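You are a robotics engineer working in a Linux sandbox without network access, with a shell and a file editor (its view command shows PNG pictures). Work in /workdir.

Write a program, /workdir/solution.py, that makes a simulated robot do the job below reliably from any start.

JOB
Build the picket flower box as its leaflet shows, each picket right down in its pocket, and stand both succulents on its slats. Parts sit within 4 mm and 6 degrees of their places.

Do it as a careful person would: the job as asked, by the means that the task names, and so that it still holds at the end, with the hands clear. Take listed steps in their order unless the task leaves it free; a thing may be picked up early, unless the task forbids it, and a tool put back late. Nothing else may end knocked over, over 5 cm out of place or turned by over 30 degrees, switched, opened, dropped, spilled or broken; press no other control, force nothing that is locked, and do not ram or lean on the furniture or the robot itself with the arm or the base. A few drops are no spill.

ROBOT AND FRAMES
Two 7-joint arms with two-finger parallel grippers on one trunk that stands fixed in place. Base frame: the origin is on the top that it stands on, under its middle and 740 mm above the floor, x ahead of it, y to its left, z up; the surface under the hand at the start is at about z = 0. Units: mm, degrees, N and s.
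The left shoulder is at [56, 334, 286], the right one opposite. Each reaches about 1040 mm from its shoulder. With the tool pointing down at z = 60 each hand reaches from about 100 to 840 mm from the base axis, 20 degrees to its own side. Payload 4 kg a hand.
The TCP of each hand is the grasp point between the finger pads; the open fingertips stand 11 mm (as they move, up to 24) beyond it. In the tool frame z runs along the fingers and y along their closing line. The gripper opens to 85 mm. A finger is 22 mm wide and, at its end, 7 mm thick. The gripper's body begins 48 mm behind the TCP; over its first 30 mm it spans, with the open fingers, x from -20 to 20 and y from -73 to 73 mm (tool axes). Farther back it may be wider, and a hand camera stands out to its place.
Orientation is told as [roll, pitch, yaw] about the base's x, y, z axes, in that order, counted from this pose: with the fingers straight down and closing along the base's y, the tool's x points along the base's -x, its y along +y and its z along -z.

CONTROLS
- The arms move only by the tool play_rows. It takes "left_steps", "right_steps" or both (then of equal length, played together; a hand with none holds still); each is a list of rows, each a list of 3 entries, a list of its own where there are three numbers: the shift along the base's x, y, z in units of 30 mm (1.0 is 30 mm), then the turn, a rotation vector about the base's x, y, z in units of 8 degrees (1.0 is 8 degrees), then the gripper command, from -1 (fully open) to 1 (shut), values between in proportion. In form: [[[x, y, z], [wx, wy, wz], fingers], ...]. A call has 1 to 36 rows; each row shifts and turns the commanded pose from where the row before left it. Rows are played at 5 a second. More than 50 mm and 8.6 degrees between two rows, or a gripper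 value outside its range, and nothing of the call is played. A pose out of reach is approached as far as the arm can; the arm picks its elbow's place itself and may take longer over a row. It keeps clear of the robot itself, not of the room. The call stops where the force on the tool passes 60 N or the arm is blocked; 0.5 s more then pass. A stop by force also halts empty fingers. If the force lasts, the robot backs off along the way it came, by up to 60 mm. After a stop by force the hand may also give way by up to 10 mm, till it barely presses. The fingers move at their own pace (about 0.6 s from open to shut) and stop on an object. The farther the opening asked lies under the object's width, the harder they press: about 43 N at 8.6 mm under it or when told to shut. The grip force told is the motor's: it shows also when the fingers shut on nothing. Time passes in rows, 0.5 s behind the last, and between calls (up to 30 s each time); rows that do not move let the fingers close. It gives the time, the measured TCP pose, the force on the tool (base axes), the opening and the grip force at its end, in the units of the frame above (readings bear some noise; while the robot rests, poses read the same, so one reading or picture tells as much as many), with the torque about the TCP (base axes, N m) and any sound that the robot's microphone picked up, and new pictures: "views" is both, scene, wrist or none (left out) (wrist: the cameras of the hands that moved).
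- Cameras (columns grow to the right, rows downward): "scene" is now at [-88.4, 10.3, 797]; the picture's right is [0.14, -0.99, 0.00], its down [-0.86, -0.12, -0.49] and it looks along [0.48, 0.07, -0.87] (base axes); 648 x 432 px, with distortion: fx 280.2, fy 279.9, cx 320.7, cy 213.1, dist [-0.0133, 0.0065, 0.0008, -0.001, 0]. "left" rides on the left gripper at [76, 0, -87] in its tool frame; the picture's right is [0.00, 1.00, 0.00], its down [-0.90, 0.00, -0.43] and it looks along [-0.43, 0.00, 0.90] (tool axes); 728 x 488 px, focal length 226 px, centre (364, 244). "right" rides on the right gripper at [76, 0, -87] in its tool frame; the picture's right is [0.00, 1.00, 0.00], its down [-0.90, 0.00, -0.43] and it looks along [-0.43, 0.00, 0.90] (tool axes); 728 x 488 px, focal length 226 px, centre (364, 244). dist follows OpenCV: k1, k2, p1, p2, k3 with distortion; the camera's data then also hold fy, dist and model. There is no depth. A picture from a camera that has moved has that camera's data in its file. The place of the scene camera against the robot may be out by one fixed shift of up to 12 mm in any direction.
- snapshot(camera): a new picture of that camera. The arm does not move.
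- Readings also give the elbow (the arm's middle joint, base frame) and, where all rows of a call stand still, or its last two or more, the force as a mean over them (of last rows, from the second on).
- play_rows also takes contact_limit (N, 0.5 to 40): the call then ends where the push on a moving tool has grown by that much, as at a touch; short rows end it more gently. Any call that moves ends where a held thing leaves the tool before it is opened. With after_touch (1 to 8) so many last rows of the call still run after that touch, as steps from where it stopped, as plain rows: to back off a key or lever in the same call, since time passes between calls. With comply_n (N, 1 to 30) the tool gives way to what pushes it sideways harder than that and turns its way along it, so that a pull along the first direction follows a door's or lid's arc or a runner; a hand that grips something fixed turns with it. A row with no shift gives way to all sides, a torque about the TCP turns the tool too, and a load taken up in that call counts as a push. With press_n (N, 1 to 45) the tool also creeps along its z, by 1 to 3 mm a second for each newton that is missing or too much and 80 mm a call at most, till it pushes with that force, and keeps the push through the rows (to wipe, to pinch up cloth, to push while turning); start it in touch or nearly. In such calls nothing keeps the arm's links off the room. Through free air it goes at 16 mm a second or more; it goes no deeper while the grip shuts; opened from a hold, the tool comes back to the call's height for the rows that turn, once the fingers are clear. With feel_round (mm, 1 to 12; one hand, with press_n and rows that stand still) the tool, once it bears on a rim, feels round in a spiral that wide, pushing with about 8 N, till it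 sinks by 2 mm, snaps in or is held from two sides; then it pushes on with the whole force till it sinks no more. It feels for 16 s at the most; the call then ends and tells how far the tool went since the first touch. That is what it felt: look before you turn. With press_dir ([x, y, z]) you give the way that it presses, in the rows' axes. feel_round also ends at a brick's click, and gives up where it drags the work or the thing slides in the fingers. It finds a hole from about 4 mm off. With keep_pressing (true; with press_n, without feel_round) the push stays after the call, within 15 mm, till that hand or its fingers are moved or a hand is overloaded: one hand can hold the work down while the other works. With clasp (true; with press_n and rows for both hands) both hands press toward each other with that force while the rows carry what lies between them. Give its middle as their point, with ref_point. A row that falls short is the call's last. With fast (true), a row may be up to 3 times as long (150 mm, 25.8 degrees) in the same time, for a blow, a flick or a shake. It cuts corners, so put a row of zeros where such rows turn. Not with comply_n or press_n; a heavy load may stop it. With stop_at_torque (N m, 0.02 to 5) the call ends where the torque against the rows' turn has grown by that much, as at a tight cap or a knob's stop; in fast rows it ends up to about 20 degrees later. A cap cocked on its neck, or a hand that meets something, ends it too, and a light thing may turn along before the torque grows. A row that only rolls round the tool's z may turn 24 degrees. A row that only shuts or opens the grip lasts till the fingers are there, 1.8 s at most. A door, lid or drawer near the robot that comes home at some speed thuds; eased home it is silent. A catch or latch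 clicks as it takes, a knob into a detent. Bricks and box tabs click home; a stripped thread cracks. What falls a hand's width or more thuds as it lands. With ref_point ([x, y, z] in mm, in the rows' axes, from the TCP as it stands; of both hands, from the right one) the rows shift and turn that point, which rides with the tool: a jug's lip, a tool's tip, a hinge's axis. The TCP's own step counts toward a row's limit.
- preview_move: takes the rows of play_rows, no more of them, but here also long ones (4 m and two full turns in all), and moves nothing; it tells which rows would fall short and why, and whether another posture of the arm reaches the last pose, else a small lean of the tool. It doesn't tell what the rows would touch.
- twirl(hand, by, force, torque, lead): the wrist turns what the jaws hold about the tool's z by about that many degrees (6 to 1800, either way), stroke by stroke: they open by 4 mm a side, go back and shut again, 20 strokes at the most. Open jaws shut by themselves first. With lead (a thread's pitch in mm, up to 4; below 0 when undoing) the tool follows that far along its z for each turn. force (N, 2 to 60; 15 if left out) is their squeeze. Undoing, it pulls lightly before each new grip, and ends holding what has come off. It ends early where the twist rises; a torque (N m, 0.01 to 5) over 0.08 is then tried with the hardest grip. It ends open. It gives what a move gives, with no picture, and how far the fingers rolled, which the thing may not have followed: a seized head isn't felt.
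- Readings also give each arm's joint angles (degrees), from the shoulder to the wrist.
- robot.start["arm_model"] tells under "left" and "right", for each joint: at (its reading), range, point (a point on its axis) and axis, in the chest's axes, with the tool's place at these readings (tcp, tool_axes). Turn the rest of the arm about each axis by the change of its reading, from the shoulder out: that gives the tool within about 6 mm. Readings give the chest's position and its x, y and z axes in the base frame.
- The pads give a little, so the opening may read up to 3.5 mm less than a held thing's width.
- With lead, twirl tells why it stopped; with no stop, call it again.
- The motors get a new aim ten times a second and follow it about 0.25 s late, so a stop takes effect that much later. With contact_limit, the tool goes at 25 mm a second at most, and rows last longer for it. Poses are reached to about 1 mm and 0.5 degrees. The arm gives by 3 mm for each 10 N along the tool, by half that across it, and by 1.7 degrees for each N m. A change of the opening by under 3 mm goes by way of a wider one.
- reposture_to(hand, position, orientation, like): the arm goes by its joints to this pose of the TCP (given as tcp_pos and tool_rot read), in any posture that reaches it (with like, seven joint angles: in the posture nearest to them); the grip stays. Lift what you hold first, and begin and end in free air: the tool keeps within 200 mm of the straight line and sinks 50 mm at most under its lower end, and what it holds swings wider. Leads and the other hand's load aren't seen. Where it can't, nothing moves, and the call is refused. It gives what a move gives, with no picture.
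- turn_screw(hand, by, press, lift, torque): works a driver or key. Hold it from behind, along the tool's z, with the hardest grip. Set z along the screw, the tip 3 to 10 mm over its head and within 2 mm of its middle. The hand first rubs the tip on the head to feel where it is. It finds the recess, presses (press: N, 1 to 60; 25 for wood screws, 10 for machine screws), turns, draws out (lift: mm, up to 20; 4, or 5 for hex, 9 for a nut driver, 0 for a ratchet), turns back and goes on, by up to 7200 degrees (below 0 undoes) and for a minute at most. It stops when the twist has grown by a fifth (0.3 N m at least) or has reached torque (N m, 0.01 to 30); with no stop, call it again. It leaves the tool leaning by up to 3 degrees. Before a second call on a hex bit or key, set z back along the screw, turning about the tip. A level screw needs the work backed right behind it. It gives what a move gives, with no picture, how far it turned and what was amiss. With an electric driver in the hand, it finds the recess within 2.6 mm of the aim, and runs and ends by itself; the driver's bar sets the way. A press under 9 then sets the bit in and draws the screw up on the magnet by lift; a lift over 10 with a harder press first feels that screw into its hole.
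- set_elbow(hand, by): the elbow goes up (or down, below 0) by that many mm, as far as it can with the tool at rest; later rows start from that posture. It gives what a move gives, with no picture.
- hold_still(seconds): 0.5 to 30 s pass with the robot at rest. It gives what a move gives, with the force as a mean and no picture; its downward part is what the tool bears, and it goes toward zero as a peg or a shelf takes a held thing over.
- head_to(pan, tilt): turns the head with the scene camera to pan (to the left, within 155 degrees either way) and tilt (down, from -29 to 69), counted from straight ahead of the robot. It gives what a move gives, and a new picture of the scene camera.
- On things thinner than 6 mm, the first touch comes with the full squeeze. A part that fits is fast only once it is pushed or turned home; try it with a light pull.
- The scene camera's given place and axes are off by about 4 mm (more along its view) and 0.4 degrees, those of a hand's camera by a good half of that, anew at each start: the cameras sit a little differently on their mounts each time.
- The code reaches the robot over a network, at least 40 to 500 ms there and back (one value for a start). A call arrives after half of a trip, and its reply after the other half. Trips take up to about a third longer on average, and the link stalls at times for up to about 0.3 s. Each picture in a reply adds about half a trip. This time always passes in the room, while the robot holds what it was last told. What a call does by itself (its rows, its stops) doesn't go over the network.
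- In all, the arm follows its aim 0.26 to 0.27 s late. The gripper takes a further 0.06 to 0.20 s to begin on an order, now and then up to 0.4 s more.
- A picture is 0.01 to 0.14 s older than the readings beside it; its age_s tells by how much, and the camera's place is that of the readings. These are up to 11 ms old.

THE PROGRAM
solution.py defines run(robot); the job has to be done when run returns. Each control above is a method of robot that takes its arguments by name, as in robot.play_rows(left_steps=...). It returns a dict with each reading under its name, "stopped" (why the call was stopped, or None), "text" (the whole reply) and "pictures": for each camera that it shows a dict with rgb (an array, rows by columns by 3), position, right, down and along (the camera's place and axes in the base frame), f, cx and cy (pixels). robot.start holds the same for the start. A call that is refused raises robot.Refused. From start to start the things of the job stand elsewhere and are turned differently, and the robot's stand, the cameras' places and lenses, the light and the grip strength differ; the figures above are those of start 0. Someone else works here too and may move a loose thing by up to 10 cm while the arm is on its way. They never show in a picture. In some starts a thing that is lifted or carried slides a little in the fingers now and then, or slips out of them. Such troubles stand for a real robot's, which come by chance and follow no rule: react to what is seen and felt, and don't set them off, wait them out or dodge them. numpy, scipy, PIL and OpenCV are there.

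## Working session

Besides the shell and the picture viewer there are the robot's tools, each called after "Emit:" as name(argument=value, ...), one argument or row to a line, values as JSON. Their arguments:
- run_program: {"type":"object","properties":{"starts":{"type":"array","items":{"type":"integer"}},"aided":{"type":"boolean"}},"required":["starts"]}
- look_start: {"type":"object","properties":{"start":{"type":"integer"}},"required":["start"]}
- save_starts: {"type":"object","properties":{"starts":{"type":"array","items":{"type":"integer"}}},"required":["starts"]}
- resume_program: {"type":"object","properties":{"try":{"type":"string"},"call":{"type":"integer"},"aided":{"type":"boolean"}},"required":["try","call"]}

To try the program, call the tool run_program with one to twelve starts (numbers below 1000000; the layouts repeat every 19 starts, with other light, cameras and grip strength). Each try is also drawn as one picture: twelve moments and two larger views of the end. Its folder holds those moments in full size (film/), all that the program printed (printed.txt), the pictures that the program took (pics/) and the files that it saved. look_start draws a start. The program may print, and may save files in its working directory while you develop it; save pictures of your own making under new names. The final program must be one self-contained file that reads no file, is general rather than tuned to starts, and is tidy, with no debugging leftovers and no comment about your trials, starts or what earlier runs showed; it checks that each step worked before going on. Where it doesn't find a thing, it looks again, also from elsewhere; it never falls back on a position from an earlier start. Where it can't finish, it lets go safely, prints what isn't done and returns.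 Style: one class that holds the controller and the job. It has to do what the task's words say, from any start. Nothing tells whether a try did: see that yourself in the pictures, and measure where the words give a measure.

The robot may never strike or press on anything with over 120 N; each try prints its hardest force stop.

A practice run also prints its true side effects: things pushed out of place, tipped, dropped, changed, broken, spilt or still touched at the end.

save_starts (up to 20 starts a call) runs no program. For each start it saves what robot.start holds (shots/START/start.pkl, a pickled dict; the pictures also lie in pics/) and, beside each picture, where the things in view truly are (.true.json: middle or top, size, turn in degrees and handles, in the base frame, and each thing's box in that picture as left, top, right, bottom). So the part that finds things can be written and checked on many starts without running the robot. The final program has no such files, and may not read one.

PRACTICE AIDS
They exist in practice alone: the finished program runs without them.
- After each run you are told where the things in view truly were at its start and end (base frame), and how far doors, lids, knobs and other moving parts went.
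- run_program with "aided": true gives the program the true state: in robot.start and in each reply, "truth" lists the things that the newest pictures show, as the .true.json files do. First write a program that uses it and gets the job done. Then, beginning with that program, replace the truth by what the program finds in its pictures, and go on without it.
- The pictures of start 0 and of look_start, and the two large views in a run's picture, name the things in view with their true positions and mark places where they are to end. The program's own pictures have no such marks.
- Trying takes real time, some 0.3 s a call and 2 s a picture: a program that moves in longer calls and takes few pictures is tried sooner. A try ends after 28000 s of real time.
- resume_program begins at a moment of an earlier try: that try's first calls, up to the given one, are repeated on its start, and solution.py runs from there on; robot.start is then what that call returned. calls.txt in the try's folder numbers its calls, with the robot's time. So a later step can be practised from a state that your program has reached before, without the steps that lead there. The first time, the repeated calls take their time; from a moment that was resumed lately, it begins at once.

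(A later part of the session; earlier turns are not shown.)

```bash
cd /workdir; cat src/a_geometry.py src/b_models.py
```

```text
"""Builds the picket flower box and stands the two succulents on its slats.

Every part has a solid model. Its pose is found by matching the model's edges to the pictures;
grips and routes are chosen by testing them against the same models and the arms' joint ranges.
Lengths are in mm and angles in degrees; a pose is a 4 x 4 matrix.
"""
import contextlib
import functools
import itertools

import cv2
import numpy as np
from scipy.ndimage import gaussian_filter1d
from scipy.spatial import ConvexHull
from scipy.spatial.transform import Rotation

UP = np.array([0.0, 0.0, 1.0])


# ---------------------------------------------------------------- poses and solids

def spin(axis, degrees):
    """Pose that turns about the x, y or z axis."""
    c, s = np.cos(np.radians(degrees)), np.sin(np.radians(degrees))
    i, j = {"x": (1, 2), "y": (2, 0), "z": (0, 1)}[axis]
    pose = np.eye(4)
    pose[i, i], pose[i, j], pose[j, i], pose[j, j] = c, -s, s, c
    return pose


def shift(x=0.0, y=0.0, z=0.0):
    pose = np.eye(4)
    pose[:3, 3] = x, y, z
    return pose


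def nudge(change):
    """Pose from a shift and a rotation vector, six numbers in all."""
    pose = shift(*change[:3])
    pose[:3, :3] = cv2.Rodrigues(np.radians(np.asarray(change[3:], float)))[0]
    return pose


def inv(pose):
    back = np.eye(4)
    back[:3, :3] = pose[:3, :3].T
    back[:3, 3] = -pose[:3, :3].T @ pose[:3, 3]
    return back


def moved(pose, points):
    return np.asarray(points) @ pose[:3, :3].T + pose[:3, 3]


def placed(pose, point):
    """The pose's orientation at another point."""
    out = pose.copy()
    out[:3, 3] = point
    return out


def turn_between(a, b):
    """Rotation vector, in base axes, that takes orientation a to b."""
    return Rotation.from_matrix(b[:3, :3] @ a[:3, :3].T).as_rotvec(degrees=True)


def lean(pose):
    """Angle of the pose's z axis from the vertical line."""
    return np.degrees(np.arccos(min(1.0, abs(pose[2, 2]))))


def heading(vector):
    return np.degrees(np.arctan2(vector[1], vector[0]))


def along(a, b, spacing, most=200):
    count = int(np.clip(round(np.linalg.norm(np.subtract(b, a)) / spacing), 1, most))
    return np.add(a, np.outer((np.arange(count) + 0.5) / count, np.subtract(b, a)))


def solid(corners, spacing=3.0, most=200):
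    """Convex body: its corners, its face planes, and points on its edges with the faces there."""
    corners = np.array(corners, float)
    hull = ConvexHull(corners)
    _, first, face = np.unique(np.round(hull.equations, 4) + 0.0, axis=0, return_index=True,
                               return_inverse=True)
    planes, face = hull.equations[first], face.ravel()
    points, tangents, faces = [], [], []
    for i, neighbours in enumerate(hull.neighbors):
        for k, j in enumerate(neighbours):
            if face[i] < face[j]:
                a, b = corners[np.delete(hull.simplices[i], k)]
                points.append(along(a, b, spacing, most))
                tangents += [(b - a) / np.linalg.norm(b - a)] * len(points[-1])
                faces += [(face[i], face[j])] * len(points[-1])
    corners = corners[hull.vertices]
    return {"corners": corners, "planes": planes, "points": np.vstack(points),
            "tangents": np.array(tangents), "faces": np.array(faces),
            "low": corners.min(0), "high": corners.max(0)}


def block(xs, ys, zs, spacing=5.0, most=200):
    return solid(list(itertools.product(xs, ys, zs)), spacing, most)


def turned(profile, sides=12, spacing=8.0):
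    """Convex body of revolution about z, from (radius, z) pairs."""
    angles = np.arange(sides) * 2 * np.pi / sides
    return solid([(r * np.cos(a), r * np.sin(a), z) for r, z in profile for a in angles], spacing)


def posed(bodies, pose):
    out = []
    for body in bodies:
        corners, normals = moved(pose, body["corners"]), body["planes"][:, :3] @ pose[:3, :3].T
        out.append({"corners": corners, "points": moved(pose, body["points"]),
                    "planes": np.c_[normals, body["planes"][:, 3] - normals @ pose[:3, 3]],
                    "tangents": body["tangents"] @ pose[:3, :3].T, "faces": body["faces"],
                    "low": corners.min(0), "high": corners.max(0)})
    return out


def stacked(bodies):
    """Several solids in the form that the distance and sight tests take."""
    return {"planes": np.vstack([b["planes"] for b in bodies]).astype(np.float32),
            "starts": np.cumsum([0] + [len(b["planes"]) for b in bodies[:-1]]),
            "points": np.vstack([np.vstack([b["points"], b["corners"]]) for b in bodies]),
            "low": np.min([b["low"] for b in bodies], axis=0),
            "high": np.max([b["high"] for b in bodies], axis=0)}


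def distances(points, stack):
    """Distance of each point from the nearest solid; below 0 inside one."""
    planes = stack["planes"]
    signed = planes[:, :3] @ np.asarray(points, np.float32).T + planes[:, 3:]
    return np.maximum.reduceat(signed, stack["starts"]).min(0)


def gap_between(stack, pose, bodies, limit=20.0):
    """Clearance, up to limit, between stacked solids at a pose and a list of solids."""
    points = moved(pose, stack["points"])
    low, high, back, least = points.min(0) - limit, points.max(0) + limit, inv(pose), limit
    for body in bodies:
        if (body["low"] > high).any() or (body["high"] < low).any():
            continue
        near = points[((points > body["low"] - least) & (points < body["high"] + least)).all(1)]
        if len(near):
            least = min(least, (body["planes"][:, :3] @ near.T + body["planes"][:, 3:]).max(0).min())
        theirs = moved(back, np.vstack([body["points"], body["corners"]]))
        theirs = theirs[((theirs > stack["low"] - least) & (theirs < stack["high"] + least)).all(1)]
        if len(theirs):
            least = min(least, distances(theirs, stack).min())
    return float(least)


def first_hit(eye, rays, bodies, swell=0.0):
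    """How many times its own length each ray runs until it enters a solid grown by swell."""
    nearest = np.full(len(rays), np.inf, np.float32)
    rays = np.asarray(rays, np.float32).T
    for body in bodies:
        planes = body["planes"].astype(np.float32)
        rate = planes[:, :3] @ rays
        rate[np.abs(rate) < 1e-6] = 1e-6
        cross = (swell - planes[:, :3] @ eye - planes[:, 3]).astype(np.float32)[:, None] / rate
        enter = np.where(rate < 0, cross, 0).max(0)
        leave = np.where(rate > 0, cross, np.inf).min(0)
        nearest = np.where((enter < leave) & (enter < nearest), enter, nearest)
    return nearest


# ---------------------------------------------------------------- the robot's shape and reach

SIDE = {"left": 1, "right": -1}
OTHER = {"left": "right", "right": "left"}
DOWN = np.diag([-1.0, 1.0, -1.0, 1.0])
SHOULDER = {hand: np.array([60.0, 330.0 * side, 286.0]) for hand, side in SIDE.items()}
UPPER_ARM, FOREARM, WRIST_TO_TCP, LINK_RADIUS = 420.8, 314.4, 309.5, 48.0
FULL_OPENING = 85.0
CAMERA = np.array([76.0, 0.0, -87.0])


def fingertip(opening):
    """How far the fingertips stand beyond the TCP."""
    return np.sqrt(57.5 ** 2 - (opening / 2 - 5.5) ** 2) - 33.0


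def link(a, b, radius, half_width):
    ring = radius * np.array([(np.cos(t), np.sin(t)) for t in np.arange(8) * np.pi / 4])
    return solid([(x, *point) for x in (-half_width, half_width)
                  for point in np.vstack([ring + a, ring + b])], 9.0)


@functools.lru_cache(maxsize=None)
def gripper(opening):
    """Solids of a gripper at an opening, in the tool frame; the camera's housing comes last."""
    half, tip = opening / 2, fingertip(opening)
    pivot = np.array([half + 7.5, tip - 44.5])
    knuckle = pivot + (18.0, -6.5)
    crank = np.array([56.0 + 0.1 * opening, -64.0 - 0.24 * opening])
    pad = [(x, half + y, tip - z) for x in (-11, 11) for y in (0, 7) for z in (0, 37.5)]
    back = [(x, half + y, tip - z) for x in (-7.5, 7.5)
            for y, z in ((7, 5), (11, 8), (13.5, 14), (14, 40), (7, 40))]
    finger = [solid(pad, 5.0), solid(back, 6.0), link(pivot, knuckle, 6.0, 13.0),
              link(pivot, (13.2, -77.5), 6.0, 19.5), link(knuckle, crank, 6.5, 14.0),
              link(crank, (30.6, -83.5), 7.0, 10.0)]
    palm = solid([(x, side * y, z) for x in (-16, 16) for side in (-1, 1)
                  for y, z in ((17, -48), (37, -78), (37, -100))], 8.0)
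    return (finger + posed(finger, spin("z", 180))
            + [palm, turned([(39, -99), (41, -180)], spacing=15.0),
               block((30, 74), (-48, 48), (-172, -138), 12.0),
               solid([(x, y, z) for y in (-13, 13) for x, z in
                      ((66, -92), (88, -81), (99, -103), (77, -114), (35, -126), (35, -113))], 8.0)])


@functools.lru_cache(maxsize=None)
def gripper_stack(opening):
    return stacked(gripper(opening))


def posture(hand, tool):
    """Joint angles, elbow and wrist of an arm that holds the tool pose with its elbow up."""
    wrist = tool[:3, 3] - WRIST_TO_TCP * tool[:3, 2]
    line = wrist - SHOULDER[hand]
    span = np.clip(np.linalg.norm(line), UPPER_ARM - FOREARM + 1, UPPER_ARM + FOREARM - 0.01)
    bend = np.degrees(np.arccos((span ** 2 - UPPER_ARM ** 2 - FOREARM ** 2) / (2 * UPPER_ARM * FOREARM)))
    lift = np.degrees(np.arctan2(np.hypot(*line[:2]), line[2])
                      - np.arccos((UPPER_ARM ** 2 + span ** 2 - FOREARM ** 2) / (2 * UPPER_ARM * span)))
    upper = spin("z", heading(line)) @ spin("y", lift)
    rest = inv(upper @ spin("y", bend)) @ tool
    roll = heading(rest[:3, 2])
    pitch = np.degrees(np.arccos(np.clip(rest[2, 2], -1, 1)))
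    twist = heading(-(spin("y", -pitch) @ spin("z", -roll) @ rest)[:3, 0])
    side = SIDE[hand]
    joints = np.array([-side * heading(line), lift, 0.0, bend, side * roll, pitch, side * twist])
    return joints, SHOULDER[hand] + UPPER_ARM * upper[:3, 2], wrist


def tool_at(hand, joints):
    """The tool pose that belongs to joint angles given by posture."""
    side = SIDE[hand]
    return (shift(*SHOULDER[hand]) @ spin("z", -side * joints[0]) @ spin("y", joints[1]) @ shift(z=UPPER_ARM)
            @ spin("y", joints[3]) @ shift(z=FOREARM) @ spin("z", side * joints[4]) @ spin("y", joints[5])
            @ spin("z", side * joints[6] + 180) @ shift(z=WRIST_TO_TCP))


def joint_room(hand, tool):
    """Degrees left to the nearest bound of the ranges in which the arm moves calmly."""
    joints, _, wrist = posture(hand, tool)
    return min(130 - abs(joints[0]), 110 - joints[1], 140 - joints[3], joints[3] - 25, 140 - abs(joints[4]),
               112 - joints[5], joints[5] - 15, 158 - abs(joints[6]),
               (np.hypot(*(wrist - SHOULDER[hand])[:2]) - 110) / 4)


def arm_line(hand, tool, elbow):
    """The ends of an arm's links, from its foot to the gripper."""
    return np.array([SHOULDER[hand] * (1, 1, 0), SHOULDER[hand], elbow,
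                     tool[:3, 3] - WRIST_TO_TCP * tool[:3, 2], tool[:3, 3] - 170 * tool[:3, 2]])


def tube(a, b):
    ball = np.array([p for p in itertools.product((-1, 0, 1), repeat=3) if np.abs(p).sum() == 2]) * 0.8
    return solid(np.vstack([a + LINK_RADIUS * ball, b + LINK_RADIUS * ball]), 30.0)


def straight(start, end):
    """The straight way between two poses, as a function of the share of the way."""
    turn = turn_between(start, end)
    return lambda share: placed(nudge(np.r_[0, 0, 0, share * turn]) @ start,
                                start[:3, 3] + share * (end[:3, 3] - start[:3, 3]))


def paced(way, step):
    """Poses along a way, at most step apart, that set off and arrive gently."""
    marks = [way(share) for share in np.linspace(0, 1, 13)]
    pace = max(max(np.linalg.norm(b[:3, 3] - a[:3, 3]) / step, np.linalg.norm(turn_between(a, b)) / 7.5)
               for a, b in zip(marks, marks[1:]))
    count = max(1, int(np.ceil(12 * pace)))
    lengths = np.ones(count) if count < 3 else np.r_[0.4, 0.75, np.ones(count - 2), 0.7, 0.35]
    return [way(share) for share in np.cumsum(lengths) / lengths.sum()]

# ---------------------------------------------------------------- the kit

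BOARD_TOP, RACK_TOP, POCKET_FLOOR, POCKET_RIM, NOTCH_SEAT, NOTCH_RIM = 12.0, 38.0, 22.0, 64.0, 66.0, 74.0
PICKET_LENGTH = {"green": 170.0, "pine": 142.0, "white": 116.0}
PICKET_WIDTH, PICKET_THICKNESS, PICKET_POINT = 50.0, 12.0, 24.0
SLAT_LENGTH, SLAT_WIDTH, SLAT_THICKNESS = 175.0, 28.0, 14.0
POT_RADIUS, POT_HEIGHT = 28.1, 57.6
RACK_Y, RACK_SLOTS = 205.0, (-71.0, -13.0, 45.0, 103.0, 161.0)
BOARD_X, BOARD_Y = (-115.0, 205.0), (-380.0, 380.0)
TABLE_X, TABLE_Y = (-385.0, 455.0), (-675.0, 675.0)
BOTH = (-1, 1)


def model(bodies, colour, foliage=(), rims_from=None):
    """What the cameras can match of a thing: points on its edges and on its faces, in mixed order.

    With rims_from, only the level edges from that height up, where the top drops away, are kept.
    """
    solids = [*bodies, *foliage]
    whole, edges, skin = stacked(solids), [], []
    for body in bodies:
        points, tangents, faces = body["points"], body["tangents"], body["faces"]
        free = distances(points, whole) > -0.2
        if rims_from is not None:
            across = np.cross(tangents, UP)
            drop = np.max([distances(points + side * across - UP, whole) for side in BOTH], axis=0)
            free &= (points[:, 2] >= rims_from) & (np.abs(tangents[:, 2]) < 0.1) & (drop > 0.5) \
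                & (distances(points + UP, whole) > -0.1)
        edges.append(np.c_[points, tangents, body["planes"][faces].reshape(-1, 8)][free])
        for face, plane in enumerate(body["planes"]):
            rim = points[(faces == face).any(1)]
            inner = rim + 0.5 * (rim.mean(0) - rim)
            inner = inner[distances(inner + 2 * plane[:3], whole) > 1.0]
            skin.append(np.c_[inner, np.tile(plane, (len(inner), 1))])
    mix = np.random.default_rng(0).permutation
    return {"bodies": solids, "stack": whole, "colour": colour, "middle": (whole["low"] + whole["high"]) / 2,
            "edges": mix(np.vstack(edges)), "skin": mix(np.vstack(skin))}


def picket(kind):
    """The origin is the middle of the foot; x runs along the width and z up to the point."""
    length, half = PICKET_LENGTH[kind], PICKET_WIDTH / 2
    shape = [(-half, 0), (half, 0), (-half, length - PICKET_POINT), (half, length - PICKET_POINT), (0, length)]
    return model([solid([(x, y * PICKET_THICKNESS / 2, z) for x, z in shape for y in BOTH], 1.6, 26)], kind)


def slat(bevel=0.0):
    """The origin is the middle of the underside; x runs along the length. The bevels, if any, are left out."""
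    return model([block((-SLAT_LENGTH / 2, SLAT_LENGTH / 2), (-SLAT_WIDTH / 2, SLAT_WIDTH / 2),
                        (bevel, SLAT_THICKNESS - bevel), 1.4, 32)], "slat")


def pot():
    """The origin is the middle of the base; z runs up to the plant."""
    return model([turned([(19.0, 0), (25.2, 44)], 32, 4.0), turned([(27.5, 44), (POT_RADIUS, POT_HEIGHT)], 32, 4.0)],
                 "clay", [turned([(24, POT_HEIGHT - 1), (24, 63), (10, 72)], 8)])


def frame():
    """The origin lies on the table under the frame's middle; y runs along its long sides."""
    def span(sign, a, b):
        return sign * a, sign * b

    def part(xs, ys, top, bottom=POCKET_FLOOR):
        return block(xs, ys, (bottom, top), 3.0)

    bodies = [part((-75.6, 75.6), (-105, 105), POCKET_FLOOR, BOARD_TOP)]
    for a in BOTH:
        bodies += [part(span(a, 75.6, 84.5), (-114, 114), POCKET_RIM, BOARD_TOP),
                   part((-75.6, 75.6), span(a, 105, 114), POCKET_RIM, BOARD_TOP),
                   part(span(a, 52, 62), (-91.5, 91.5), NOTCH_RIM),
                   part((-52, 52), span(a, 79.5, 88.5), NOTCH_SEAT),
                   part((-52, 52), span(a, 88.5, 91.5), NOTCH_RIM),
                   part((-7.9, 7.9), span(a, 79.5, 88.5), NOTCH_RIM, NOTCH_SEAT),
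                   part((-3.5, 3.5), span(a, 91.5, 105), POCKET_RIM)]
        for b in BOTH:
            bodies += [part(span(a, 62, 75.6), span(b, 25.8, 32.8), POCKET_RIM),
                       part(span(a, 62, 75.6), span(b, 84.4, 105), POCKET_RIM),
                       part(span(a, 55.1, 62), span(b, 91.5, 105), POCKET_RIM),
                       part(span(a, 38, 52), span(b, 79.5, 88.5), NOTCH_RIM, NOTCH_SEAT)]
    return model(bodies, "pine", rims_from=POCKET_RIM)


def rack():
    """The origin lies on the table, level with the frame's middle; x runs along the rack."""
    ends = [-96.5, *(x + side * 6.8 for x in RACK_SLOTS for side in BOTH), 187.0]
    bodies = [block((ends[0], ends[-1]), (a * 25.8, a * 36), (BOARD_TOP, RACK_TOP), 3.0) for a in BOTH]
    bodies += [block(xs, (-25.8, 25.8), (BOARD_TOP, RACK_TOP), 3.0) for xs in zip(ends[::2], ends[1::2])]
    return model(bodies, "pine", rims_from=RACK_TOP)


def leaflet():
    """The folded card; the origin lies on the table under its ridge, which runs along y."""
    return model([solid([(side * x, y, z) for x, z in ((96.5, 0), (1, 265)) for side in BOTH for y in (-210, 210)],
                        10.0)], None)


MODELS = {**{kind: picket(kind) for kind in PICKET_LENGTH}, "slat": slat(), "slat core": slat(1.3), "pot": pot(),
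          "frame": frame(), "rack": rack(), "leaflet": leaflet(),
          "board": model([block(BOARD_X, BOARD_Y, (0, BOARD_TOP), 10.0)], None, rims_from=BOARD_TOP)}


def resting(kind):
    """The attitudes in which a part can rest on a level surface, its middle over the origin."""
    if kind == "pot":
        turns = [np.eye(4), spin("y", 78.6)]
    elif kind == "slat":
        turns = [np.eye(4), spin("x", 90)]
    else:
        turns = [np.eye(4), spin("x", 90), spin("y", 90)]
    thing = MODELS[kind]
    return [shift(*-moved(turn, thing["middle"])[:2], -moved(turn, thing["stack"]["points"])[:, 2].min()) @ turn
            for turn in turns]


def solids_of(kind, pose):
    return posed(MODELS[kind]["bodies"], pose)


def overlaps(kind, pose, stack):
    """Whether a part at a pose would stand several millimetres deep in the stacked solids."""
    skin = MODELS[kind]["skin"][:300]
    return distances(moved(pose, skin[:, :3] - 3 * skin[:, 3:6]), stack).min() < -1.5


def middle_of(kind, pose):
    return pose[..., :3, :3] @ MODELS[kind]["middle"] + pose[..., :3, 3]


def seat(kind, pose, depth=0.0, aside=(0, 0)):
    """A place for a part: its pose, how deep it sinks in there, and the step from there to bare board."""
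    return {"kind": kind, "pose": pose, "depth": depth, "aside": np.array([*aside, 0.0])}


def leaflet_seats():
    """The places of the parts, in the order of the leaflet's steps."""
    deep, across = POCKET_RIM - POCKET_FLOOR, spin("z", 90)
    return ([seat("slat", shift(23 * a, 0, NOTCH_SEAT) @ across, NOTCH_RIM - NOTCH_SEAT) for a in (1, -1)]
            + [seat("green", shift(68.8 * a, 0, POCKET_FLOOR) @ across, deep, (32 * a, 0)) for a in (1, -1)]
            + [seat("pine", shift(68.8 * a, 58.6 * b, POCKET_FLOOR) @ across, deep, (32 * a, 0))
               for b in (-1, 1) for a in (1, -1)]
            + [seat("white", shift(29.3 * a, 98.3 * b, POCKET_FLOOR), deep, (0, 40 * b)) for b in (1, -1) for a in BOTH]
            + [seat("pot", shift(0, 40 * b, NOTCH_SEAT + SLAT_THICKNESS)) for b in (1, -1)])


def rack_seats(kind):
    return [seat(kind, shift(x, RACK_Y * side, BOARD_TOP) @ spin("z", 90), RACK_TOP - BOARD_TOP, (0, 80 * side))
            for side in BOTH for x in RACK_SLOTS]


def on_board(points, margin=0.0):
    return (points[..., 0] > BOARD_X[0] - margin) & (points[..., 0] < BOARD_X[1] + margin) \
        & (np.abs(points[..., 1]) < BOARD_Y[1] + margin)


RACKS = [body for side in BOTH for body in solids_of("rack", shift(y=RACK_Y * side))]
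CLEATS = [block((a * 55, a * 95), (b * 85, b * 124.5), (BOARD_TOP, 24), 10.0) for a in BOTH for b in BOTH]
SURROUNDINGS = [block(TABLE_X, TABLE_Y, (-40, 0), 400.0),
                block((-900, 900), (TABLE_Y[1], TABLE_Y[1] + 300), (-40, 1200), 400.0),
                block((TABLE_X[1], TABLE_X[1] + 300), (-1200, 900), (-40, 200), 400.0)]
BENCH = MODELS["board"]["bodies"] + RACKS + CLEATS


# ---------------------------------------------------------------- ways to hold the parts

def grips(kind):
    """Ways to hold a part, each with a cost, the tool's pose in the part's frame and the width held."""
    over = spin("x", 180)

    def grip(cost, point, turn, width, back=0.0):
        return {"cost": cost, "pose": shift(*point) @ turn @ shift(z=-back), "width": width}

    def corner(width, tilt):
        """How far the pads reach beyond the TCP in a direction that leans from the tool's axis."""
        return fingertip(width) * abs(np.cos(np.radians(tilt))) + 11 * abs(np.sin(np.radians(tilt)))

    if kind == "pot":
        return [grip(0, (0, 0, POT_HEIGHT - 5), over @ spin("y", tilt), 2 * POT_RADIUS) for tilt in range(-135, 136, 15)]
    if kind == "slat":
        return [grip(0.5 * abs(x), (x - 18 * np.sin(np.radians(tilt)), 0, corner(SLAT_WIDTH, tilt) + 2.5),
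                     over @ spin("y", tilt), SLAT_WIDTH) for x in range(-60, 61, 10) for tilt in range(-36, 37, 12)]
    length, edgewise = PICKET_LENGTH[kind], spin("z", 90) @ over
    sideways = [side * tilt for side in BOTH for tilt in range(45, 136, 15)]
    return ([grip(0, (0, 0, length - 22), over @ spin("y", tilt), PICKET_THICKNESS) for tilt in range(-36, 37, 12)]
            + [grip(40, (0, 0, z), over @ spin("y", tilt), PICKET_THICKNESS, 12.0)
               for z in (length - 35, length / 2, 25) for tilt in sideways]
            + [grip(50 + 0.2 * abs(length - 45 - z), (0, 0, z), edgewise @ spin("y", tilt), PICKET_WIDTH,
                    (corner(PICKET_WIDTH, 90 - abs(tilt)) - 4) / abs(np.sin(np.radians(tilt))))
               for z in (length - 45, length / 2, 25) for tilt in sideways])


KINDS = ("green", "pine", "white", "slat", "pot")
GRIPS = {kind: grips(kind) for kind in KINDS}
SYMMETRIES = {kind: [spin("z", yaw) for yaw in range(0, 360, 15 if kind == "pot" else 180)] for kind in KINDS}
```

```bash
cd /workdir; cat src/c_vision.py; echo ------; cat /tmp/pe.py; echo -----; cat dev/tail.py dev/off.py dev/ed.py dev/tr.sh dev/held.py dev/build.sh
```

```text
# ---------------------------------------------------------------- pictures

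EDGE_CONTRAST = 0.012
# Log ratios of red and of blue to green, against the frame's wood; their tolerance; the least brightness.
COLOURS = {"green": (-0.48, -0.10, 0.15, -1.5), "pine": (-0.02, 0.0, 0.065, -0.7),
           "slat": (-0.06, 0.055, 0.06, -0.6), "white": (-0.13, 0.17, 0.06, -0.15),
           "clay": (0.31, 0.0, 0.15, -1.5)}


def make_view(picture, screens=()):
    """A picture with its camera; screens are solids of the robot that stand in its way."""
    pose = shift(*picture["position"])
    pose[:3, :3] = Rotation.from_matrix(
        np.array([picture["right"], picture["down"], picture["along"]], float).T).as_matrix()
    return {"given": pose, "pose": pose, "screens": list(screens),
            "focal": np.array([picture["f"], picture.get("fy", picture["f"])], float),
            "centre": np.array([picture["cx"], picture["cy"]], float),
            "radial": np.array(picture.get("dist", (0, 0))[:2], float),
            "image": np.sqrt(np.asarray(picture["rgb"], np.float32) / 255)}


def project(view, points):
    """Pixels of points, and their depths; the depth is infinite where they miss the picture."""
    local = moved(inv(view["pose"]), points)
    depth = local[..., 2]
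    flat = local[..., :2] / np.maximum(depth, 1.0)[..., None]
    squared = np.minimum((flat ** 2).sum(-1, keepdims=True), 4.0)
    pixels = flat * (1 + squared * (view["radial"][0] + squared * view["radial"][1])) * view["focal"] \
        + view["centre"]
    height, width = view["image"].shape[:2]
    inside = (depth > 20) & ((pixels > 4) & (pixels < (width - 5, height - 5))).all(-1)
    return pixels, np.where(inside, depth, np.inf)


def showing(edges, eyes):
    """Which edge points form a visible crease or the outline, for eyes in the thing's frame."""
    a, b = (eyes @ edges[:, k:k + 3].T + edges[:, k + 3] for k in (6, 10))
    steep = 0.06 * np.linalg.norm(eyes, axis=-1, keepdims=True)
    sharp = (edges[:, 6:9] * edges[:, 10:13]).sum(1) < 0.8
    return ((a > 0) != (b > 0)) | ((a > steep) & (b > steep) & sharp)


def on_outline(edges, eyes):
    """Which edge points lie on the outline, for eyes in the thing's frame."""
    return (eyes @ edges[:, 6:9].T + edges[:, 9] > 0) != (eyes @ edges[:, 10:13].T + edges[:, 13] > 0)


def visible_edges(view, thing, pose, others):
    """Indices of the thing's edge points that the camera can see."""
    eye = moved(inv(pose), view["pose"][:3, 3])
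    index = np.flatnonzero(showing(thing["edges"], eye))
    index = index[first_hit(eye, thing["edges"][index, :3] - eye, thing["bodies"], -0.4) > 1]
    points, eye = moved(pose, thing["edges"][index, :3]), view["pose"][:3, 3]
    return index[np.isfinite(project(view, points)[1]) & (first_hit(eye, points - eye, others, -0.3) > 1)
                 & (first_hit(eye, points - eye, view["screens"], 1.0) > 1)]


def match_edges(view, points, tangents, reach):
    """Pixel offsets, along the normals, from model edges to the picture's nearest clear edges."""
    pixels = project(view, points)[0]
    ahead = project(view, points + tangents)[0] - pixels
    ahead /= np.linalg.norm(ahead, axis=1, keepdims=True) + 1e-9
    normals = ahead[:, ::-1] * (-1, 1)
    steps = np.arange(-reach - 1.5, reach + 1.51, 0.25)
    profile = 0
    for sideways in (-1.2, 0.0, 1.2):
        grid = (pixels[:, None] + steps[:, None] * normals[:, None] + sideways * ahead[:, None]).astype(np.float32)
        profile = profile + cv2.remap(view["image"], grid, None, cv2.INTER_CUBIC, borderMode=cv2.BORDER_REPLICATE)
    slope = np.linalg.norm(gaussian_filter1d(profile, 2.4, axis=1, order=1), axis=2) * 4 / 3
    peak = (slope >= np.roll(slope, 1, 1)) & (slope > np.roll(slope, -1, 1)) & (np.abs(steps) <= reach)
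    merit = np.where(peak & (slope > EDGE_CONTRAST), slope * np.exp(-0.5 * (steps / (0.6 * reach)) ** 2), 0)
    best, rows = merit.argmax(1).clip(1, len(steps) - 2), np.arange(len(points))
    a, b, c = (slope[rows, best + k] for k in (-1, 0, 1))
    offsets = steps[best] + 0.125 * (a - c) / np.minimum(a - 2 * b + c, -1e-9)
    return np.where(merit.max(1) > 0, offsets, np.nan), normals


def fit(thing, pose, views, others, spread, axes=np.eye(4), reaches=(5, 3, 2, 1.5, 1.5), camera_spread=None):
    """Moves the thing's model onto the pictures' edges.

    spread holds the likely errors of the pose: three shifts and three turns, in the given axes.
    With camera_spread the mount of the camera that took all the views is corrected as well.
    Returns the pose, the share of visible edge points that match, and how many full views they make.
    """
    scale = np.r_[spread, np.zeros(6) if camera_spread is None else camera_spread]
    total, support, seen = np.zeros(12), 0.0, 0.0
    for reach in reaches:
        slopes, errors, count = [], [], 0
        for view in views:
            edges = thing["edges"][visible_edges(view, thing, pose, others)]
            count += len(edges)
            if len(edges) < 3:
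                continue
            points = moved(pose, edges[:, :3])
            offsets, normals = match_edges(view, points, edges[:, 3:6] @ pose[:3, :3].T, reach)
            good = np.isfinite(offsets)
            points, normals = points[good], normals[good] * view["focal"]
            local = moved(inv(view["pose"]), points)
            pull = np.c_[normals, -(normals * local[:, :2]).sum(1) / local[:, 2]] / local[:, 2:]
            world = pull @ view["pose"][:3, :3].T
            slopes.append(np.c_[world @ axes[:3, :3], np.radians(np.cross(points - pose[:3, 3], world)) @ axes[:3, :3],
                                -pull, np.radians(np.cross(pull, local))] * scale)
            errors.append(offsets[good])
        if not errors:
            return pose, 0.0, 0.0
        slopes, errors, step = np.vstack(slopes), np.concatenate(errors), np.zeros(12)
        for _ in range(5):
            weights = 1 / (1 + ((errors - slopes @ step) / (0.3 * reach)) ** 2)
            weighted = slopes.T * weights * 0.5
            step = np.linalg.solve(weighted @ slopes + np.eye(12), weighted @ errors - total)
        total += step
        change = step * scale
        pose = placed(nudge(np.r_[0, 0, 0, axes[:3, :3] @ change[3:6]]) @ pose, pose[:3, 3] + axes[:3, :3] @ change[:3])
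        for view in views:
            view["pose"] = view["pose"] @ nudge(change[6:])
        support = (np.abs(errors - slopes @ step) < 1.0).sum() / count
        seen = count / max(showing(thing["edges"], moved(inv(pose), v["pose"][:3, 3])).sum() for v in views)
    return pose, float(support), float(seen)


def skin_colours(view, thing, pose, others):
    """Log colours of the thing's faces where the camera can see them."""
    eye = view["pose"][:3, 3]
    local = moved(inv(pose), eye)
    skin = thing["skin"][thing["skin"][:, 3:6] @ local + thing["skin"][:, 6] > 0.15 * np.linalg.norm(local)]
    points = moved(pose, skin[:, :3])
    pixels, depth = project(view, points)
    u, v = np.round(pixels[np.isfinite(depth) & (first_hit(eye, points - eye, [*others, *view["screens"]], 1.0) > 1)]
                    ).astype(int).T
    return log_colours(view)[v, u]


def log_colours(view):
    if "logs" not in view:
        logs = 2 * np.log(cv2.GaussianBlur(view["image"], (0, 0), 0.8) + 0.01)
        view["logs"] = np.dstack([logs[..., 0] - logs[..., 1], logs[..., 2] - logs[..., 1], logs[..., 1]])
    return view["logs"]


def likeness(view, logs, colour):
    """How well log colours agree with a named colour, from 0 to 1."""
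    red, blue, tolerance, floor = COLOURS[colour]
    logs = logs - view["wood"]
    off = ((logs[..., 0] - red) ** 2 + (logs[..., 1] - blue) ** 2) / tolerance ** 2
    return np.clip(1.5 - 0.6 * off, 0, 1) * np.clip(1 + 5 * (logs[..., 2] - floor), 0, 1)


def edge_runs(view):
    """For eight directions, how clearly an edge runs that way near each pixel."""
    if "runs" not in view:
        smooth = cv2.GaussianBlur(view["image"], (0, 0), 0.7)
        du, dv = (cv2.Sobel(smooth, cv2.CV_32F, k, 1 - k, scale=1 / 8) for k in (1, 0))
        slopes = [np.linalg.norm(dv * float(np.cos(a)) - du * float(np.sin(a)), axis=2) for a in np.arange(8) * np.pi / 8]
        runs = [np.clip((slopes[k] - 1.5 * slopes[k - 4]) / (2 * EDGE_CONTRAST) - 0.15, 0, 1) for k in range(8)]
        view["runs"] = np.array([cv2.GaussianBlur(run, (0, 0), 1.3) * 1.3 for run in runs]).clip(0, 1)
    return view["runs"]


def depth_map(view, bodies):
    """Depth of the nearest solid, for every fourth pixel."""
    height, width = view["image"].shape[:2]
    flat = (np.dstack(np.meshgrid(np.arange(1.5, width + 2, 4), np.arange(1.5, height + 2, 4)))
            - view["centre"]) / view["focal"]
    rays = np.dstack([flat, np.ones(flat.shape[:2])]).reshape(-1, 3) @ view["pose"][:3, :3].T
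    return first_hit(view["pose"][:3, 3], rays, [*bodies, *view["screens"]]).reshape(flat.shape[:2])


def rate(thing, poses, view, depths, tint, detail=60):
    """For many poses of a thing, how far the picture's edges and colours speak for each."""
    eyes = np.einsum("nji,nj->ni", poses[:, :3, :3], view["pose"][:3, 3] - poses[:, :3, 3])

    def sample(points):
        pixels, depth = project(view, points @ poses[:, :3, :3].transpose(0, 2, 1) + poses[:, None, :3, 3])
        u, v = np.moveaxis(np.where(np.isfinite(depth)[..., None], pixels + 0.5, 0).astype(int), -1, 0)
        return pixels, u, v, np.isfinite(depth) & (depth < depths[v // 4, u // 4] + 8)

    edges = thing["edges"][:detail * (3 if thing["colour"] == "clay" else 1)]
    facing = showing(edges, eyes)
    pixels, u, v, seen = sample(edges[:, :3])
    ahead = sample(edges[:, :3] + edges[:, 3:6])[0] - pixels
    way = np.round(np.arctan2(ahead[..., 1], ahead[..., 0]) * 8 / np.pi).astype(int) % 8
    merit = ((edge_runs(view)[way, v, u] - 0.3) * (facing & seen)).sum(1) / facing.sum(1).clip(1)
    if tint is not None:
        outward = edges[:, :3] - thing["middle"]
        outward -= edges[:, 3:6] * (outward * edges[:, 3:6]).sum(1, keepdims=True)
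        outline = on_outline(edges, eyes)
        _, u, v, seen = sample(edges[:, :3] + 7 * outward / np.linalg.norm(outward, axis=1, keepdims=True))
        spill = tint[v, u] * (outline & seen & np.isinf(depths[v // 4, u // 4]))
        merit -= 0.5 * spill.sum(1) / outline.sum(1).clip(1) * (thing["colour"] != "white")
        skin = thing["skin"][:detail]
        facing = eyes @ skin[:, 3:6].T + skin[:, 6] > 0.15 * np.linalg.norm(eyes, axis=1, keepdims=True)
        _, u, v, seen = sample(skin[:, :3])
        merit += ((tint[v, u] - 0.6) * (facing & seen)).sum(1) / facing.sum(1).clip(1)
    return merit


def evidence(thing, views, others):
    """For each view: the view, the depths of known solids, and the likeness to the thing's colour."""
    return [(view, depth_map(view, others), thing["colour"] and likeness(view, log_colours(view), thing["colour"]))
            for view in views]


def merit_of(thing, poses, maps, detail):
    return np.concatenate([np.mean([rate(thing, batch, *layers, detail) for layers in maps], axis=0)
                           for batch in np.array_split(poses, len(poses) // 3000 + 1)])


def tinted(points, maps, blur):
    """Which points have the wanted colour near them in most of the views that show them."""
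    votes = np.zeros(len(points))
    for view, depths, tint in maps:
        pixels, depth = project(view, points)
        u, v = np.where(np.isfinite(depth)[:, None], pixels, 0).astype(int).T
        near = cv2.dilate(cv2.blur(tint, (3, 3)), np.ones((blur, blur)))[v, u] > 0.5
        votes += np.where(near, 1.0, -0.9) * (np.isfinite(depth) & (depth < depths[v // 4, u // 4] + 8))
    return votes > 0


def search(thing, seeds, maps, spread):
    """The best distinct poses near the seeds, by random steps that shrink; spread is in base axes."""
    chance = np.random.default_rng(1)

    def leaders(poses, detail, keep):
        order = np.argsort(-merit_of(thing, poses, maps, detail))
        cells = np.c_[(poses[:, :3, :3] @ thing["middle"] + poses[:, :3, 3]) // (3 * spread[0]),
                      np.round(1.5 * poses[:, :3, 2]), np.round(2 * np.abs(poses[:, :3, 0]) * (thing["colour"] != "clay"))]
        return poses[order[np.sort(np.unique(cells[order], axis=0, return_index=True)[1])[:keep]]]

    poses = leaders(seeds, 30, 150)
    for size, detail, keep in ((1.0, 60, 80), (0.6, 90, 40), (0.4, 150, 20), (0.25, 250, 12), (0.15, 250, 8)):
        tries = np.repeat(poses, 30, axis=0)
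        steps = chance.normal(size=(len(tries), 6)) * spread * size
        steps[::30] = 0
        middles = tries[:, :3, :3] @ thing["middle"] + tries[:, :3, 3]
        tries[:, :3, :3] = Rotation.from_rotvec(steps[:, 3:], degrees=True).as_matrix() @ tries[:, :3, :3]
        tries[:, :3, 3] = middles + steps[:, :3] - tries[:, :3, :3] @ thing["middle"]
        poses = leaders(tries, detail, keep)
    return poses


def locate(thing, seeds, views, spread):
    """The best poses of a large thing, by its edges alone."""
    plain = {**thing, "colour": None}
    return search(plain, seeds, evidence(plain, views, []), spread)


def grid_poses(attitudes, xs, ys, yaws):
    """Every attitude, turned by every yaw, at every point of a grid."""
    turns = np.array([spin("z", yaw) @ attitude for attitude in attitudes for yaw in yaws])
    places = np.array([(x, y, 0.0) for x in xs for y in ys])
    poses = np.tile(turns, (len(places), 1, 1))
    poses[:, :3, 3] += np.repeat(places, len(turns), axis=0)
    return poses


def picket_ends(kind, pose, view, tool):
    """Pose of a picket held by its faces, from the rows in which its foot, shoulder and point show.

    The camera sees such a picket edge-on, along the picture's middle column; the foot should have
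    a plain ground. Only sharp steps count, as the fingers cast soft shadows on the point.
    """
    length, half = PICKET_LENGTH[kind], PICKET_WIDTH / 2 * np.sign((inv(tool) @ pose)[0, 0])
    marks = moved(inv(tool) @ pose, [(half, 0, 0), (half, 0, length - PICKET_POINT), (0, 0, length)])
    shifts = np.array([(x, 0, z) for x in np.arange(-7, 7.1, 1) for z in np.arange(-8, 24, 0.4)])
    swings = np.arange(-12, 12.01, 0.12)
    turns = np.array([shift(z=6) @ spin("y", swing) @ shift(z=-6) for swing in swings])
    points = marks @ turns[:, :3, :3].transpose(0, 2, 1) + turns[:, None, :3, 3] + shifts[:, None, None]
    foot, shoulder, point = np.moveaxis(project(view, moved(tool, points))[0][..., 1], -1, 0)
    column = project(view, moved(tool, marks))[0][:, 0].mean()
    rows = np.arange(0, len(view["image"]), 0.25, dtype=np.float32)
    grid = np.dstack(np.meshgrid(column + np.arange(-2.5, 3), rows)).astype(np.float32)
    profile = cv2.remap(view["image"], grid, None, cv2.INTER_CUBIC, borderMode=cv2.BORDER_REPLICATE).mean(1)
    fine, coarse = (4 * gaussian_filter1d(profile, blur, axis=0, order=1) for blur in (3.2, 14))
    step = np.clip(np.linalg.norm(fine, axis=1) - 1.2 * np.linalg.norm(coarse, axis=1), 0, None)
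    strength = step / (step + 0.015)
    crossed = np.cumsum(np.clip(step / 0.012 - 1, 0, 1) * (step >= np.roll(step, 1)) * (step > np.roll(step, -1)))
    merit = np.interp(foot, rows, strength) + np.interp(point, rows, strength) + 0.5 * np.interp(shoulder, rows, strength) \
        - 0.5 * np.clip(np.interp(shoulder - 3, rows, crossed) - np.interp(foot + 2, rows, crossed), 0, None) \
        - 0.5 * np.clip(np.interp(point - 2, rows, crossed) - np.interp(shoulder + 3, rows, crossed), 0, None) \
        - (np.abs(shifts) @ (0.06, 0, 0.025) + 0.15 * np.clip(-1.5 - shifts[:, 2], 0, None))[:, None] - 0.06 * np.abs(swings)
    i, j = np.unravel_index(merit.argmax(), merit.shape)
    return tool @ shift(*shifts[i]) @ turns[j] @ inv(tool) @ pose
------
def picket_ends(kind, pose, view, tool):
    """Pose of a picket held by its faces, from the rows in which its foot, shoulder and point show.

    The camera sees such a picket edge-on, along the picture's middle column. The foot stands against
    a plain ground; at the point, which lies in the gripper's soft shadow, only sharp steps count.
    """
    length, half = PICKET_LENGTH[kind], PICKET_WIDTH / 2 * np.sign((inv(tool) @ pose)[0, 0])
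    marks = moved(inv(tool) @ pose, [(half, 0, 0), (half, 0, length - PICKET_POINT), (0, 0, length),
                                     (-half, 0, length - PICKET_POINT)])
    shifts = np.array([(x, 0, z) for x in np.arange(-7, 7.1, 0.5) for z in np.arange(-8, 28, 0.5)])
    swings = np.arange(-12, 12.01, 0.12)
    turns = np.array([shift(z=6) @ spin("y", swing) @ shift(z=-6) for swing in swings])
    points = marks @ turns[:, :3, :3].transpose(0, 2, 1) + turns[:, None, :3, 3] + shifts[:, None, None]
    foot, shoulder, point, beyond = np.moveaxis(project(view, moved(tool, points))[0][..., 1], -1, 0)
    column = project(view, moved(tool, marks))[0][:, 0].mean()
    rows = np.arange(0, len(view["image"]), 0.25, dtype=np.float32)
    grid = np.dstack(np.meshgrid(column + np.arange(-2.5, 3), rows)).astype(np.float32)
    profile = cv2.remap(view["image"], grid, None, cv2.INTER_CUBIC, borderMode=cv2.BORDER_REPLICATE).mean(1)
    fine, medium, coarse = (4 * gaussian_filter1d(profile, blur, axis=0, order=1) for blur in (3.2, 8, 14))
    contrast = np.sqrt(np.clip((fine * medium).sum(1), 0, None))
    step = np.clip(np.linalg.norm(fine, axis=1) - 1.2 * np.linalg.norm(coarse, axis=1), 0, None)
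    strength = step / (step + P['sat']) * np.where(medium.sum(1) > 0, 1, P['neg'])
    crossed = np.cumsum(np.clip(step / 0.012 - 1, 0, 1) * (step >= np.roll(step, 1)) * (step > np.roll(step, -1)))
    merit = P['foot'] * np.interp(foot, rows, contrast / (contrast + P['fs'])) + np.interp(np.maximum(point, beyond), rows, strength) \
        + P['sh'] * np.interp(shoulder, rows, step / (step + 0.015)) \
        - P['cr'] * np.clip(np.interp(point - 2, rows, crossed) - np.interp(shoulder + 3, rows, crossed), 0, 1) \
        - (np.abs(shifts) @ (P['x'], 0, P['z']) + 0.15 * np.clip(-1.5 - shifts[:, 2], 0, None))[:, None] - P['sw'] * np.abs(swings)
    i, j = np.unravel_index(merit.argmax(), merit.shape)
    return tool @ shift(*shifts[i]) @ turns[j] @ inv(tool) @ pose
-----


# ================================================================ DEV ONLY
import re as _re, pickle, time, traceback, copy
np.set_printoptions(suppress=True, precision=1, linewidth=220)
LOG, TRACE, SHORT = [], [], []
def _six(p): return np.r_[p[:3,3],Rotation.from_matrix(p[:3,:3]).as_rotvec(degrees=True)].round(1)
def _fmt(x):
    if isinstance(x,np.ndarray): return str(_six(x)) if x.shape==(4,4) else str(x) if x.size<10 else 'arr'
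    if isinstance(x,dict):
        if 'image' in x: return 'view%d'%x.get('n',-1)
        if 'grip' in x: return 'move(%s %s cost %.0f grip %s open %.0f/%.0f to %s)'%(x['hand'],_fmt(x['part']),x['cost'],_fmt(inv(x['grip'])),x['opening'],x['release'],_fmt(x['target']))
        if 'lost' in x: return '<%s %s %s%s%s>'%(x['kind'],_fmt(x['pose']),{LEVEL:'L',ROUND:'R',SLOTTED:'S',TUMBLED:'T'}.get(x.get('spread')),' LOST'*bool(x['lost']),' seated'*bool(x['seat']))
        if 'depth' in x: return 'seat(%s %s)'%(x['kind'],x['pose'][:3,3])
        return '{..}'
    if isinstance(x,(list,tuple)): return '['+', '.join(map(_fmt,x))+']' if len(x)<7 else '[%d]'%len(x)
    if isinstance(x,float): return '%.2f'%x
    return str(x)
class Proxy:
    def __init__(s,r): s.r=r; s.Refused=r.Refused; s.start=r.start; s.n=0; s.truth=None
    def __getattr__(s,name):
        f=getattr(s.r,name)
        def g(**k):
            s.n+=1
            st=f(**k)
            if 'text' in st and name!='snapshot':
                extra=[l for l in st['text'].split('\n') if not l.startswith(('left_','right_','clock','chest','head','left joints','right joints','scene','truth'))]
                extra=[l[:150] for l in extra if l.strip()]
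                if extra: TRACE.append('        !! %d %s %s'%(s.n,name,extra))
                if st['stopped'] and 'contact_limit' not in k: SHORT.append('%d STOP %s'%(s.n,str(st['stopped'])[:90]))
            if name=='snapshot': s.truth=st.get('truth'); s.pic=st['pictures'][k['camera']]
            return st
        return g
DEPTH=[0]
def _trace(name,after=None):
    f=getattr(FlowerBox,name)
    def g(s,*a,**k):
        TRACE.append('  '*DEPTH[0]+'%d %s(%s)'%(s.robot.n,name,', '.join(map(_fmt,a))));at=len(TRACE)-1;DEPTH[0]+=1;t=time.process_time()
        try: r=f(s,*a,**k)
        except Exception as e:
            TRACE[at]+=' RAISED %s'%e
            if not getattr(e,'told',0): e.told=1; SHORT.append('%d %s RAISED %s'%(s.robot.n,name,str(e)[:140]))
            raise
        finally: DEPTH[0]-=1
        t=time.process_time()-t
        TRACE[at]+=' -> %s %s%s'%(_fmt(r),after(s,a,r) if after else '',' cpu%.0f'%t if t>3 else '')
        if name in('hunt','drag','detour') or (name in('pick','put','is_seated') and not r): SHORT.append(_re.sub(r'\s+',' ',TRACE[at])[:130])
        return r
    setattr(FlowerBox,name,g)
_look=FlowerBox.look
def look(s,cam):
    v=_look(s,cam);v['n']=len(LOG);p=dict(s.robot.pic);p['rgb']=cv2.imencode('.png',p['rgb'])[1]
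    LOG.append(dict(cam=cam,call=s.robot.n,pic=p,truth=s.robot.truth,st={k:x for k,x in s.state.items() if k not in('pictures','truth')},
        job=copy.deepcopy({k:x for k,x in s.__dict__.items() if k not in('robot','state','fixed')}),extra=s.fixed[-2:]))
    return v
FlowerBox.look=look
_q=lambda s,a,r:'q'+str(np.round(s.state[a[0]+'_joint angles']).astype(int))
for _n,_a in dict(find_bench=None,calibrate=lambda s,a,r:_fmt([s.site[a[0]],s.mount[a[0]]]),survey=None,spot=None,plain_ground=None,lay_in=lambda s,a,r:_fmt(s.in_hand),hunt=lambda s,a,r:_fmt(a[0]),
    confirm=lambda s,a,r:_fmt(a[0]),inspect=None,is_seated=None,pick=lambda s,a,r:'gap %.1f'%s.gap(a[0]['hand']),put=None,release=None,drag=lambda s,a,r:_fmt(a[0]),detour=None,recover=None,fill=None,
    travel=_q,reposture=_q,track_load=lambda s,a,r:_fmt(s.in_hand),track_frame=lambda s,a,r:_fmt(s.site['left']),
    sink=lambda s,a,r:'off %s F %s T %s'%((s.tool(a[0])@s.in_hand-a[1])[:2,3],s.state[a[0]+'_contact_force'],s.state[a[0]+'_torque'])).items(): _trace(_n,_a)
_judge=FlowerBox.judge
def judge(kind,pose,spread,maps,others,least=0.55):
    r=_judge(kind,pose,spread,maps,others,least)
    if r[1]>0 or least>0.55: TRACE.append('  '*DEPTH[0]+'judge(%s %s) %s %.2f'%(kind,[m[0].get('n') for m in maps],_fmt(r[0]),r[1]))
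    return r
FlowerBox.judge=staticmethod(judge)
def run(robot):
    job=FlowerBox(Proxy(robot))
    try:
        SCRIPT(job)
    except Exception:
        SHORT.append(traceback.format_exc()[-900:])
    finally:
        with contextlib.suppress(Exception): job.look('scene')
        pickle.dump(LOG,open('log.pkl','wb')); open('trace.txt','w').write('\n'.join(TRACE))
        print('\n'.join(SHORT[:8])); print('calls',job.robot.n,'clock',job.state['clock'],'probes',sum('track_load' in t for t in TRACE))
def SCRIPT(job): job.run()
# offline: rebuild a job from a log entry
import sys,os,time,json,pickle,copy
sys.path[:0]=['/workdir/dev']
from util import load,loadlog,sheet
for f in ('a_geometry','b_models','c_vision','d_job'): exec(compile(open(f'/workdir/src/{f}.py').read(),f,'exec'))
np.set_printoptions(suppress=True,precision=1,linewidth=200)
def six(p): return np.r_[p[:3,3],Rotation.from_matrix(p[:3,:3]).as_rotvec(degrees=True)].round(1)
class FakeRobot:
    class Refused(Exception): pass
    def __init__(s,l): s.l=l; s.start=l['st']
    def snapshot(s,camera): return {'pictures':{camera:s.l['pic']}}
def jobof(l):
    j=FlowerBox(FakeRobot(l)); j.__dict__.update(copy.deepcopy(l['job'])); j.fixed=j.fixed+list(l['extra']); return j
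def viewat(l,ref=None):
    j=jobof(l)
    if ref is not None: j.site,j.mount,j.wood=ref.site,ref.mount,ref.wood
    return j.look(l['cam'])
def draw(v,items,s=2,others=(),col=(0,255,255)):
    im=cv2.resize((v['image']**1.3*255).astype(np.uint8),None,fx=s,fy=s,interpolation=cv2.INTER_CUBIC)
    for kind,pose in items:
        t=MODELS[kind]
        for u in project(v,moved(pose,t['edges'][visible_edges(v,t,pose,others),:3]))[0]:
            cv2.circle(im,(int(((u[0]+.5)*s-.5)*16),int(((u[1]+.5)*s-.5)*16)),10,col,-1,cv2.LINE_AA,4)
    return im
KIND={'tall green picket':'green','bare pine picket':'pine','short white picket':'white','pot slat':'slat','potted succulent':'pot'}
def trueparts(l):
    site=l['job']['site']['left']
    return [(KIND[t['name']],np.array(t['centre'])-site[:3,3],t['yaw'],t['size']) for t in l['truth'] or [] if t['name'] in KIND]
def LOG(run): return loadlog(f'/workdir/runs/{run}/log.pkl')
def rep(path,*pairs):
    s=open('/workdir/src/'+path).read()
    for a,b in zip(pairs[::2],pairs[1::2]):
        assert s.count(a)==1,(s.count(a),a)
        s=s.replace(a,b)
    open('/workdir/src/'+path,'w').write(s)
def cut(path,a,b,new):
    s=open('/workdir/src/'+path).read();i=s.index(a);k=s.index(b,i) if b else len(s)
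    open('/workdir/src/'+path,'w').write(s[:i]+new+s[k:])
#!/bin/bash
# tr.sh run from to
awk -v a=$2 -v b=$3 '{n=$1; if(n=="!!") n=$2; if(n+0>=a && n+0<=b) print}' /workdir/runs/$1/trace.txt | grep -v 'judge(' | grep -v 'changed by as much' | sed -e 's/  */ /g' -e 's/-> None//' -e 's/\[ /[/g' -e 's/\. / /g' -e 's/\.\]/]/g' -e 's/-0\([] ]\)/0\1/g' -e 's/sink(\([a-z]*\), \[[^]]*\],/sink(/' | cut -c1-${4:-200}
exec(open('/workdir/dev/off.py').read())
# held.py RUN idx... : in-hand estimate against the truth, and crops
L=LOG(sys.argv[1]);ims=[]
for i in map(int,sys.argv[2:]):
    l=L[i];j=jobof(l)
    if not j.held: continue
    v=j.look(l['cam']);tool=j.tool(l['cam']);k=j.held['kind'];site=j.site[l['cam']]
    before=j.in_hand.copy()
    j.track_load(l['cam'],v)
    c=[t for t in l['truth'] if KIND.get(t['name'])==k];m=middle_of(k,site@tool@before);t=min(c,key=lambda t:np.linalg.norm(t['centre']-m))
    R=(site@tool)[:3,:3]
    print(i,l['call'],k,six(before),six(j.in_hand),'err(tool) before',(m-t['centre'])@R,'after',(middle_of(k,site@tool@j.in_hand)-t['centre'])@R,{a:b for a,b in t.items() if a not in('name','centre','box')})
    ims.append(draw(v,[(k,tool@j.in_hand)],2.2)[200:950,610:990])
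sheet(ims,len(ims),'/tmp/s.png')
#!/bin/bash
cd /workdir; cat src/a_geometry.py src/b_models.py src/c_vision.py src/d_job.py > dev/final.py
cat dev/final.py "$@" > solution.py; python -c "import ast;ast.parse(open('solution.py').read())"; wc -l solution.py
```

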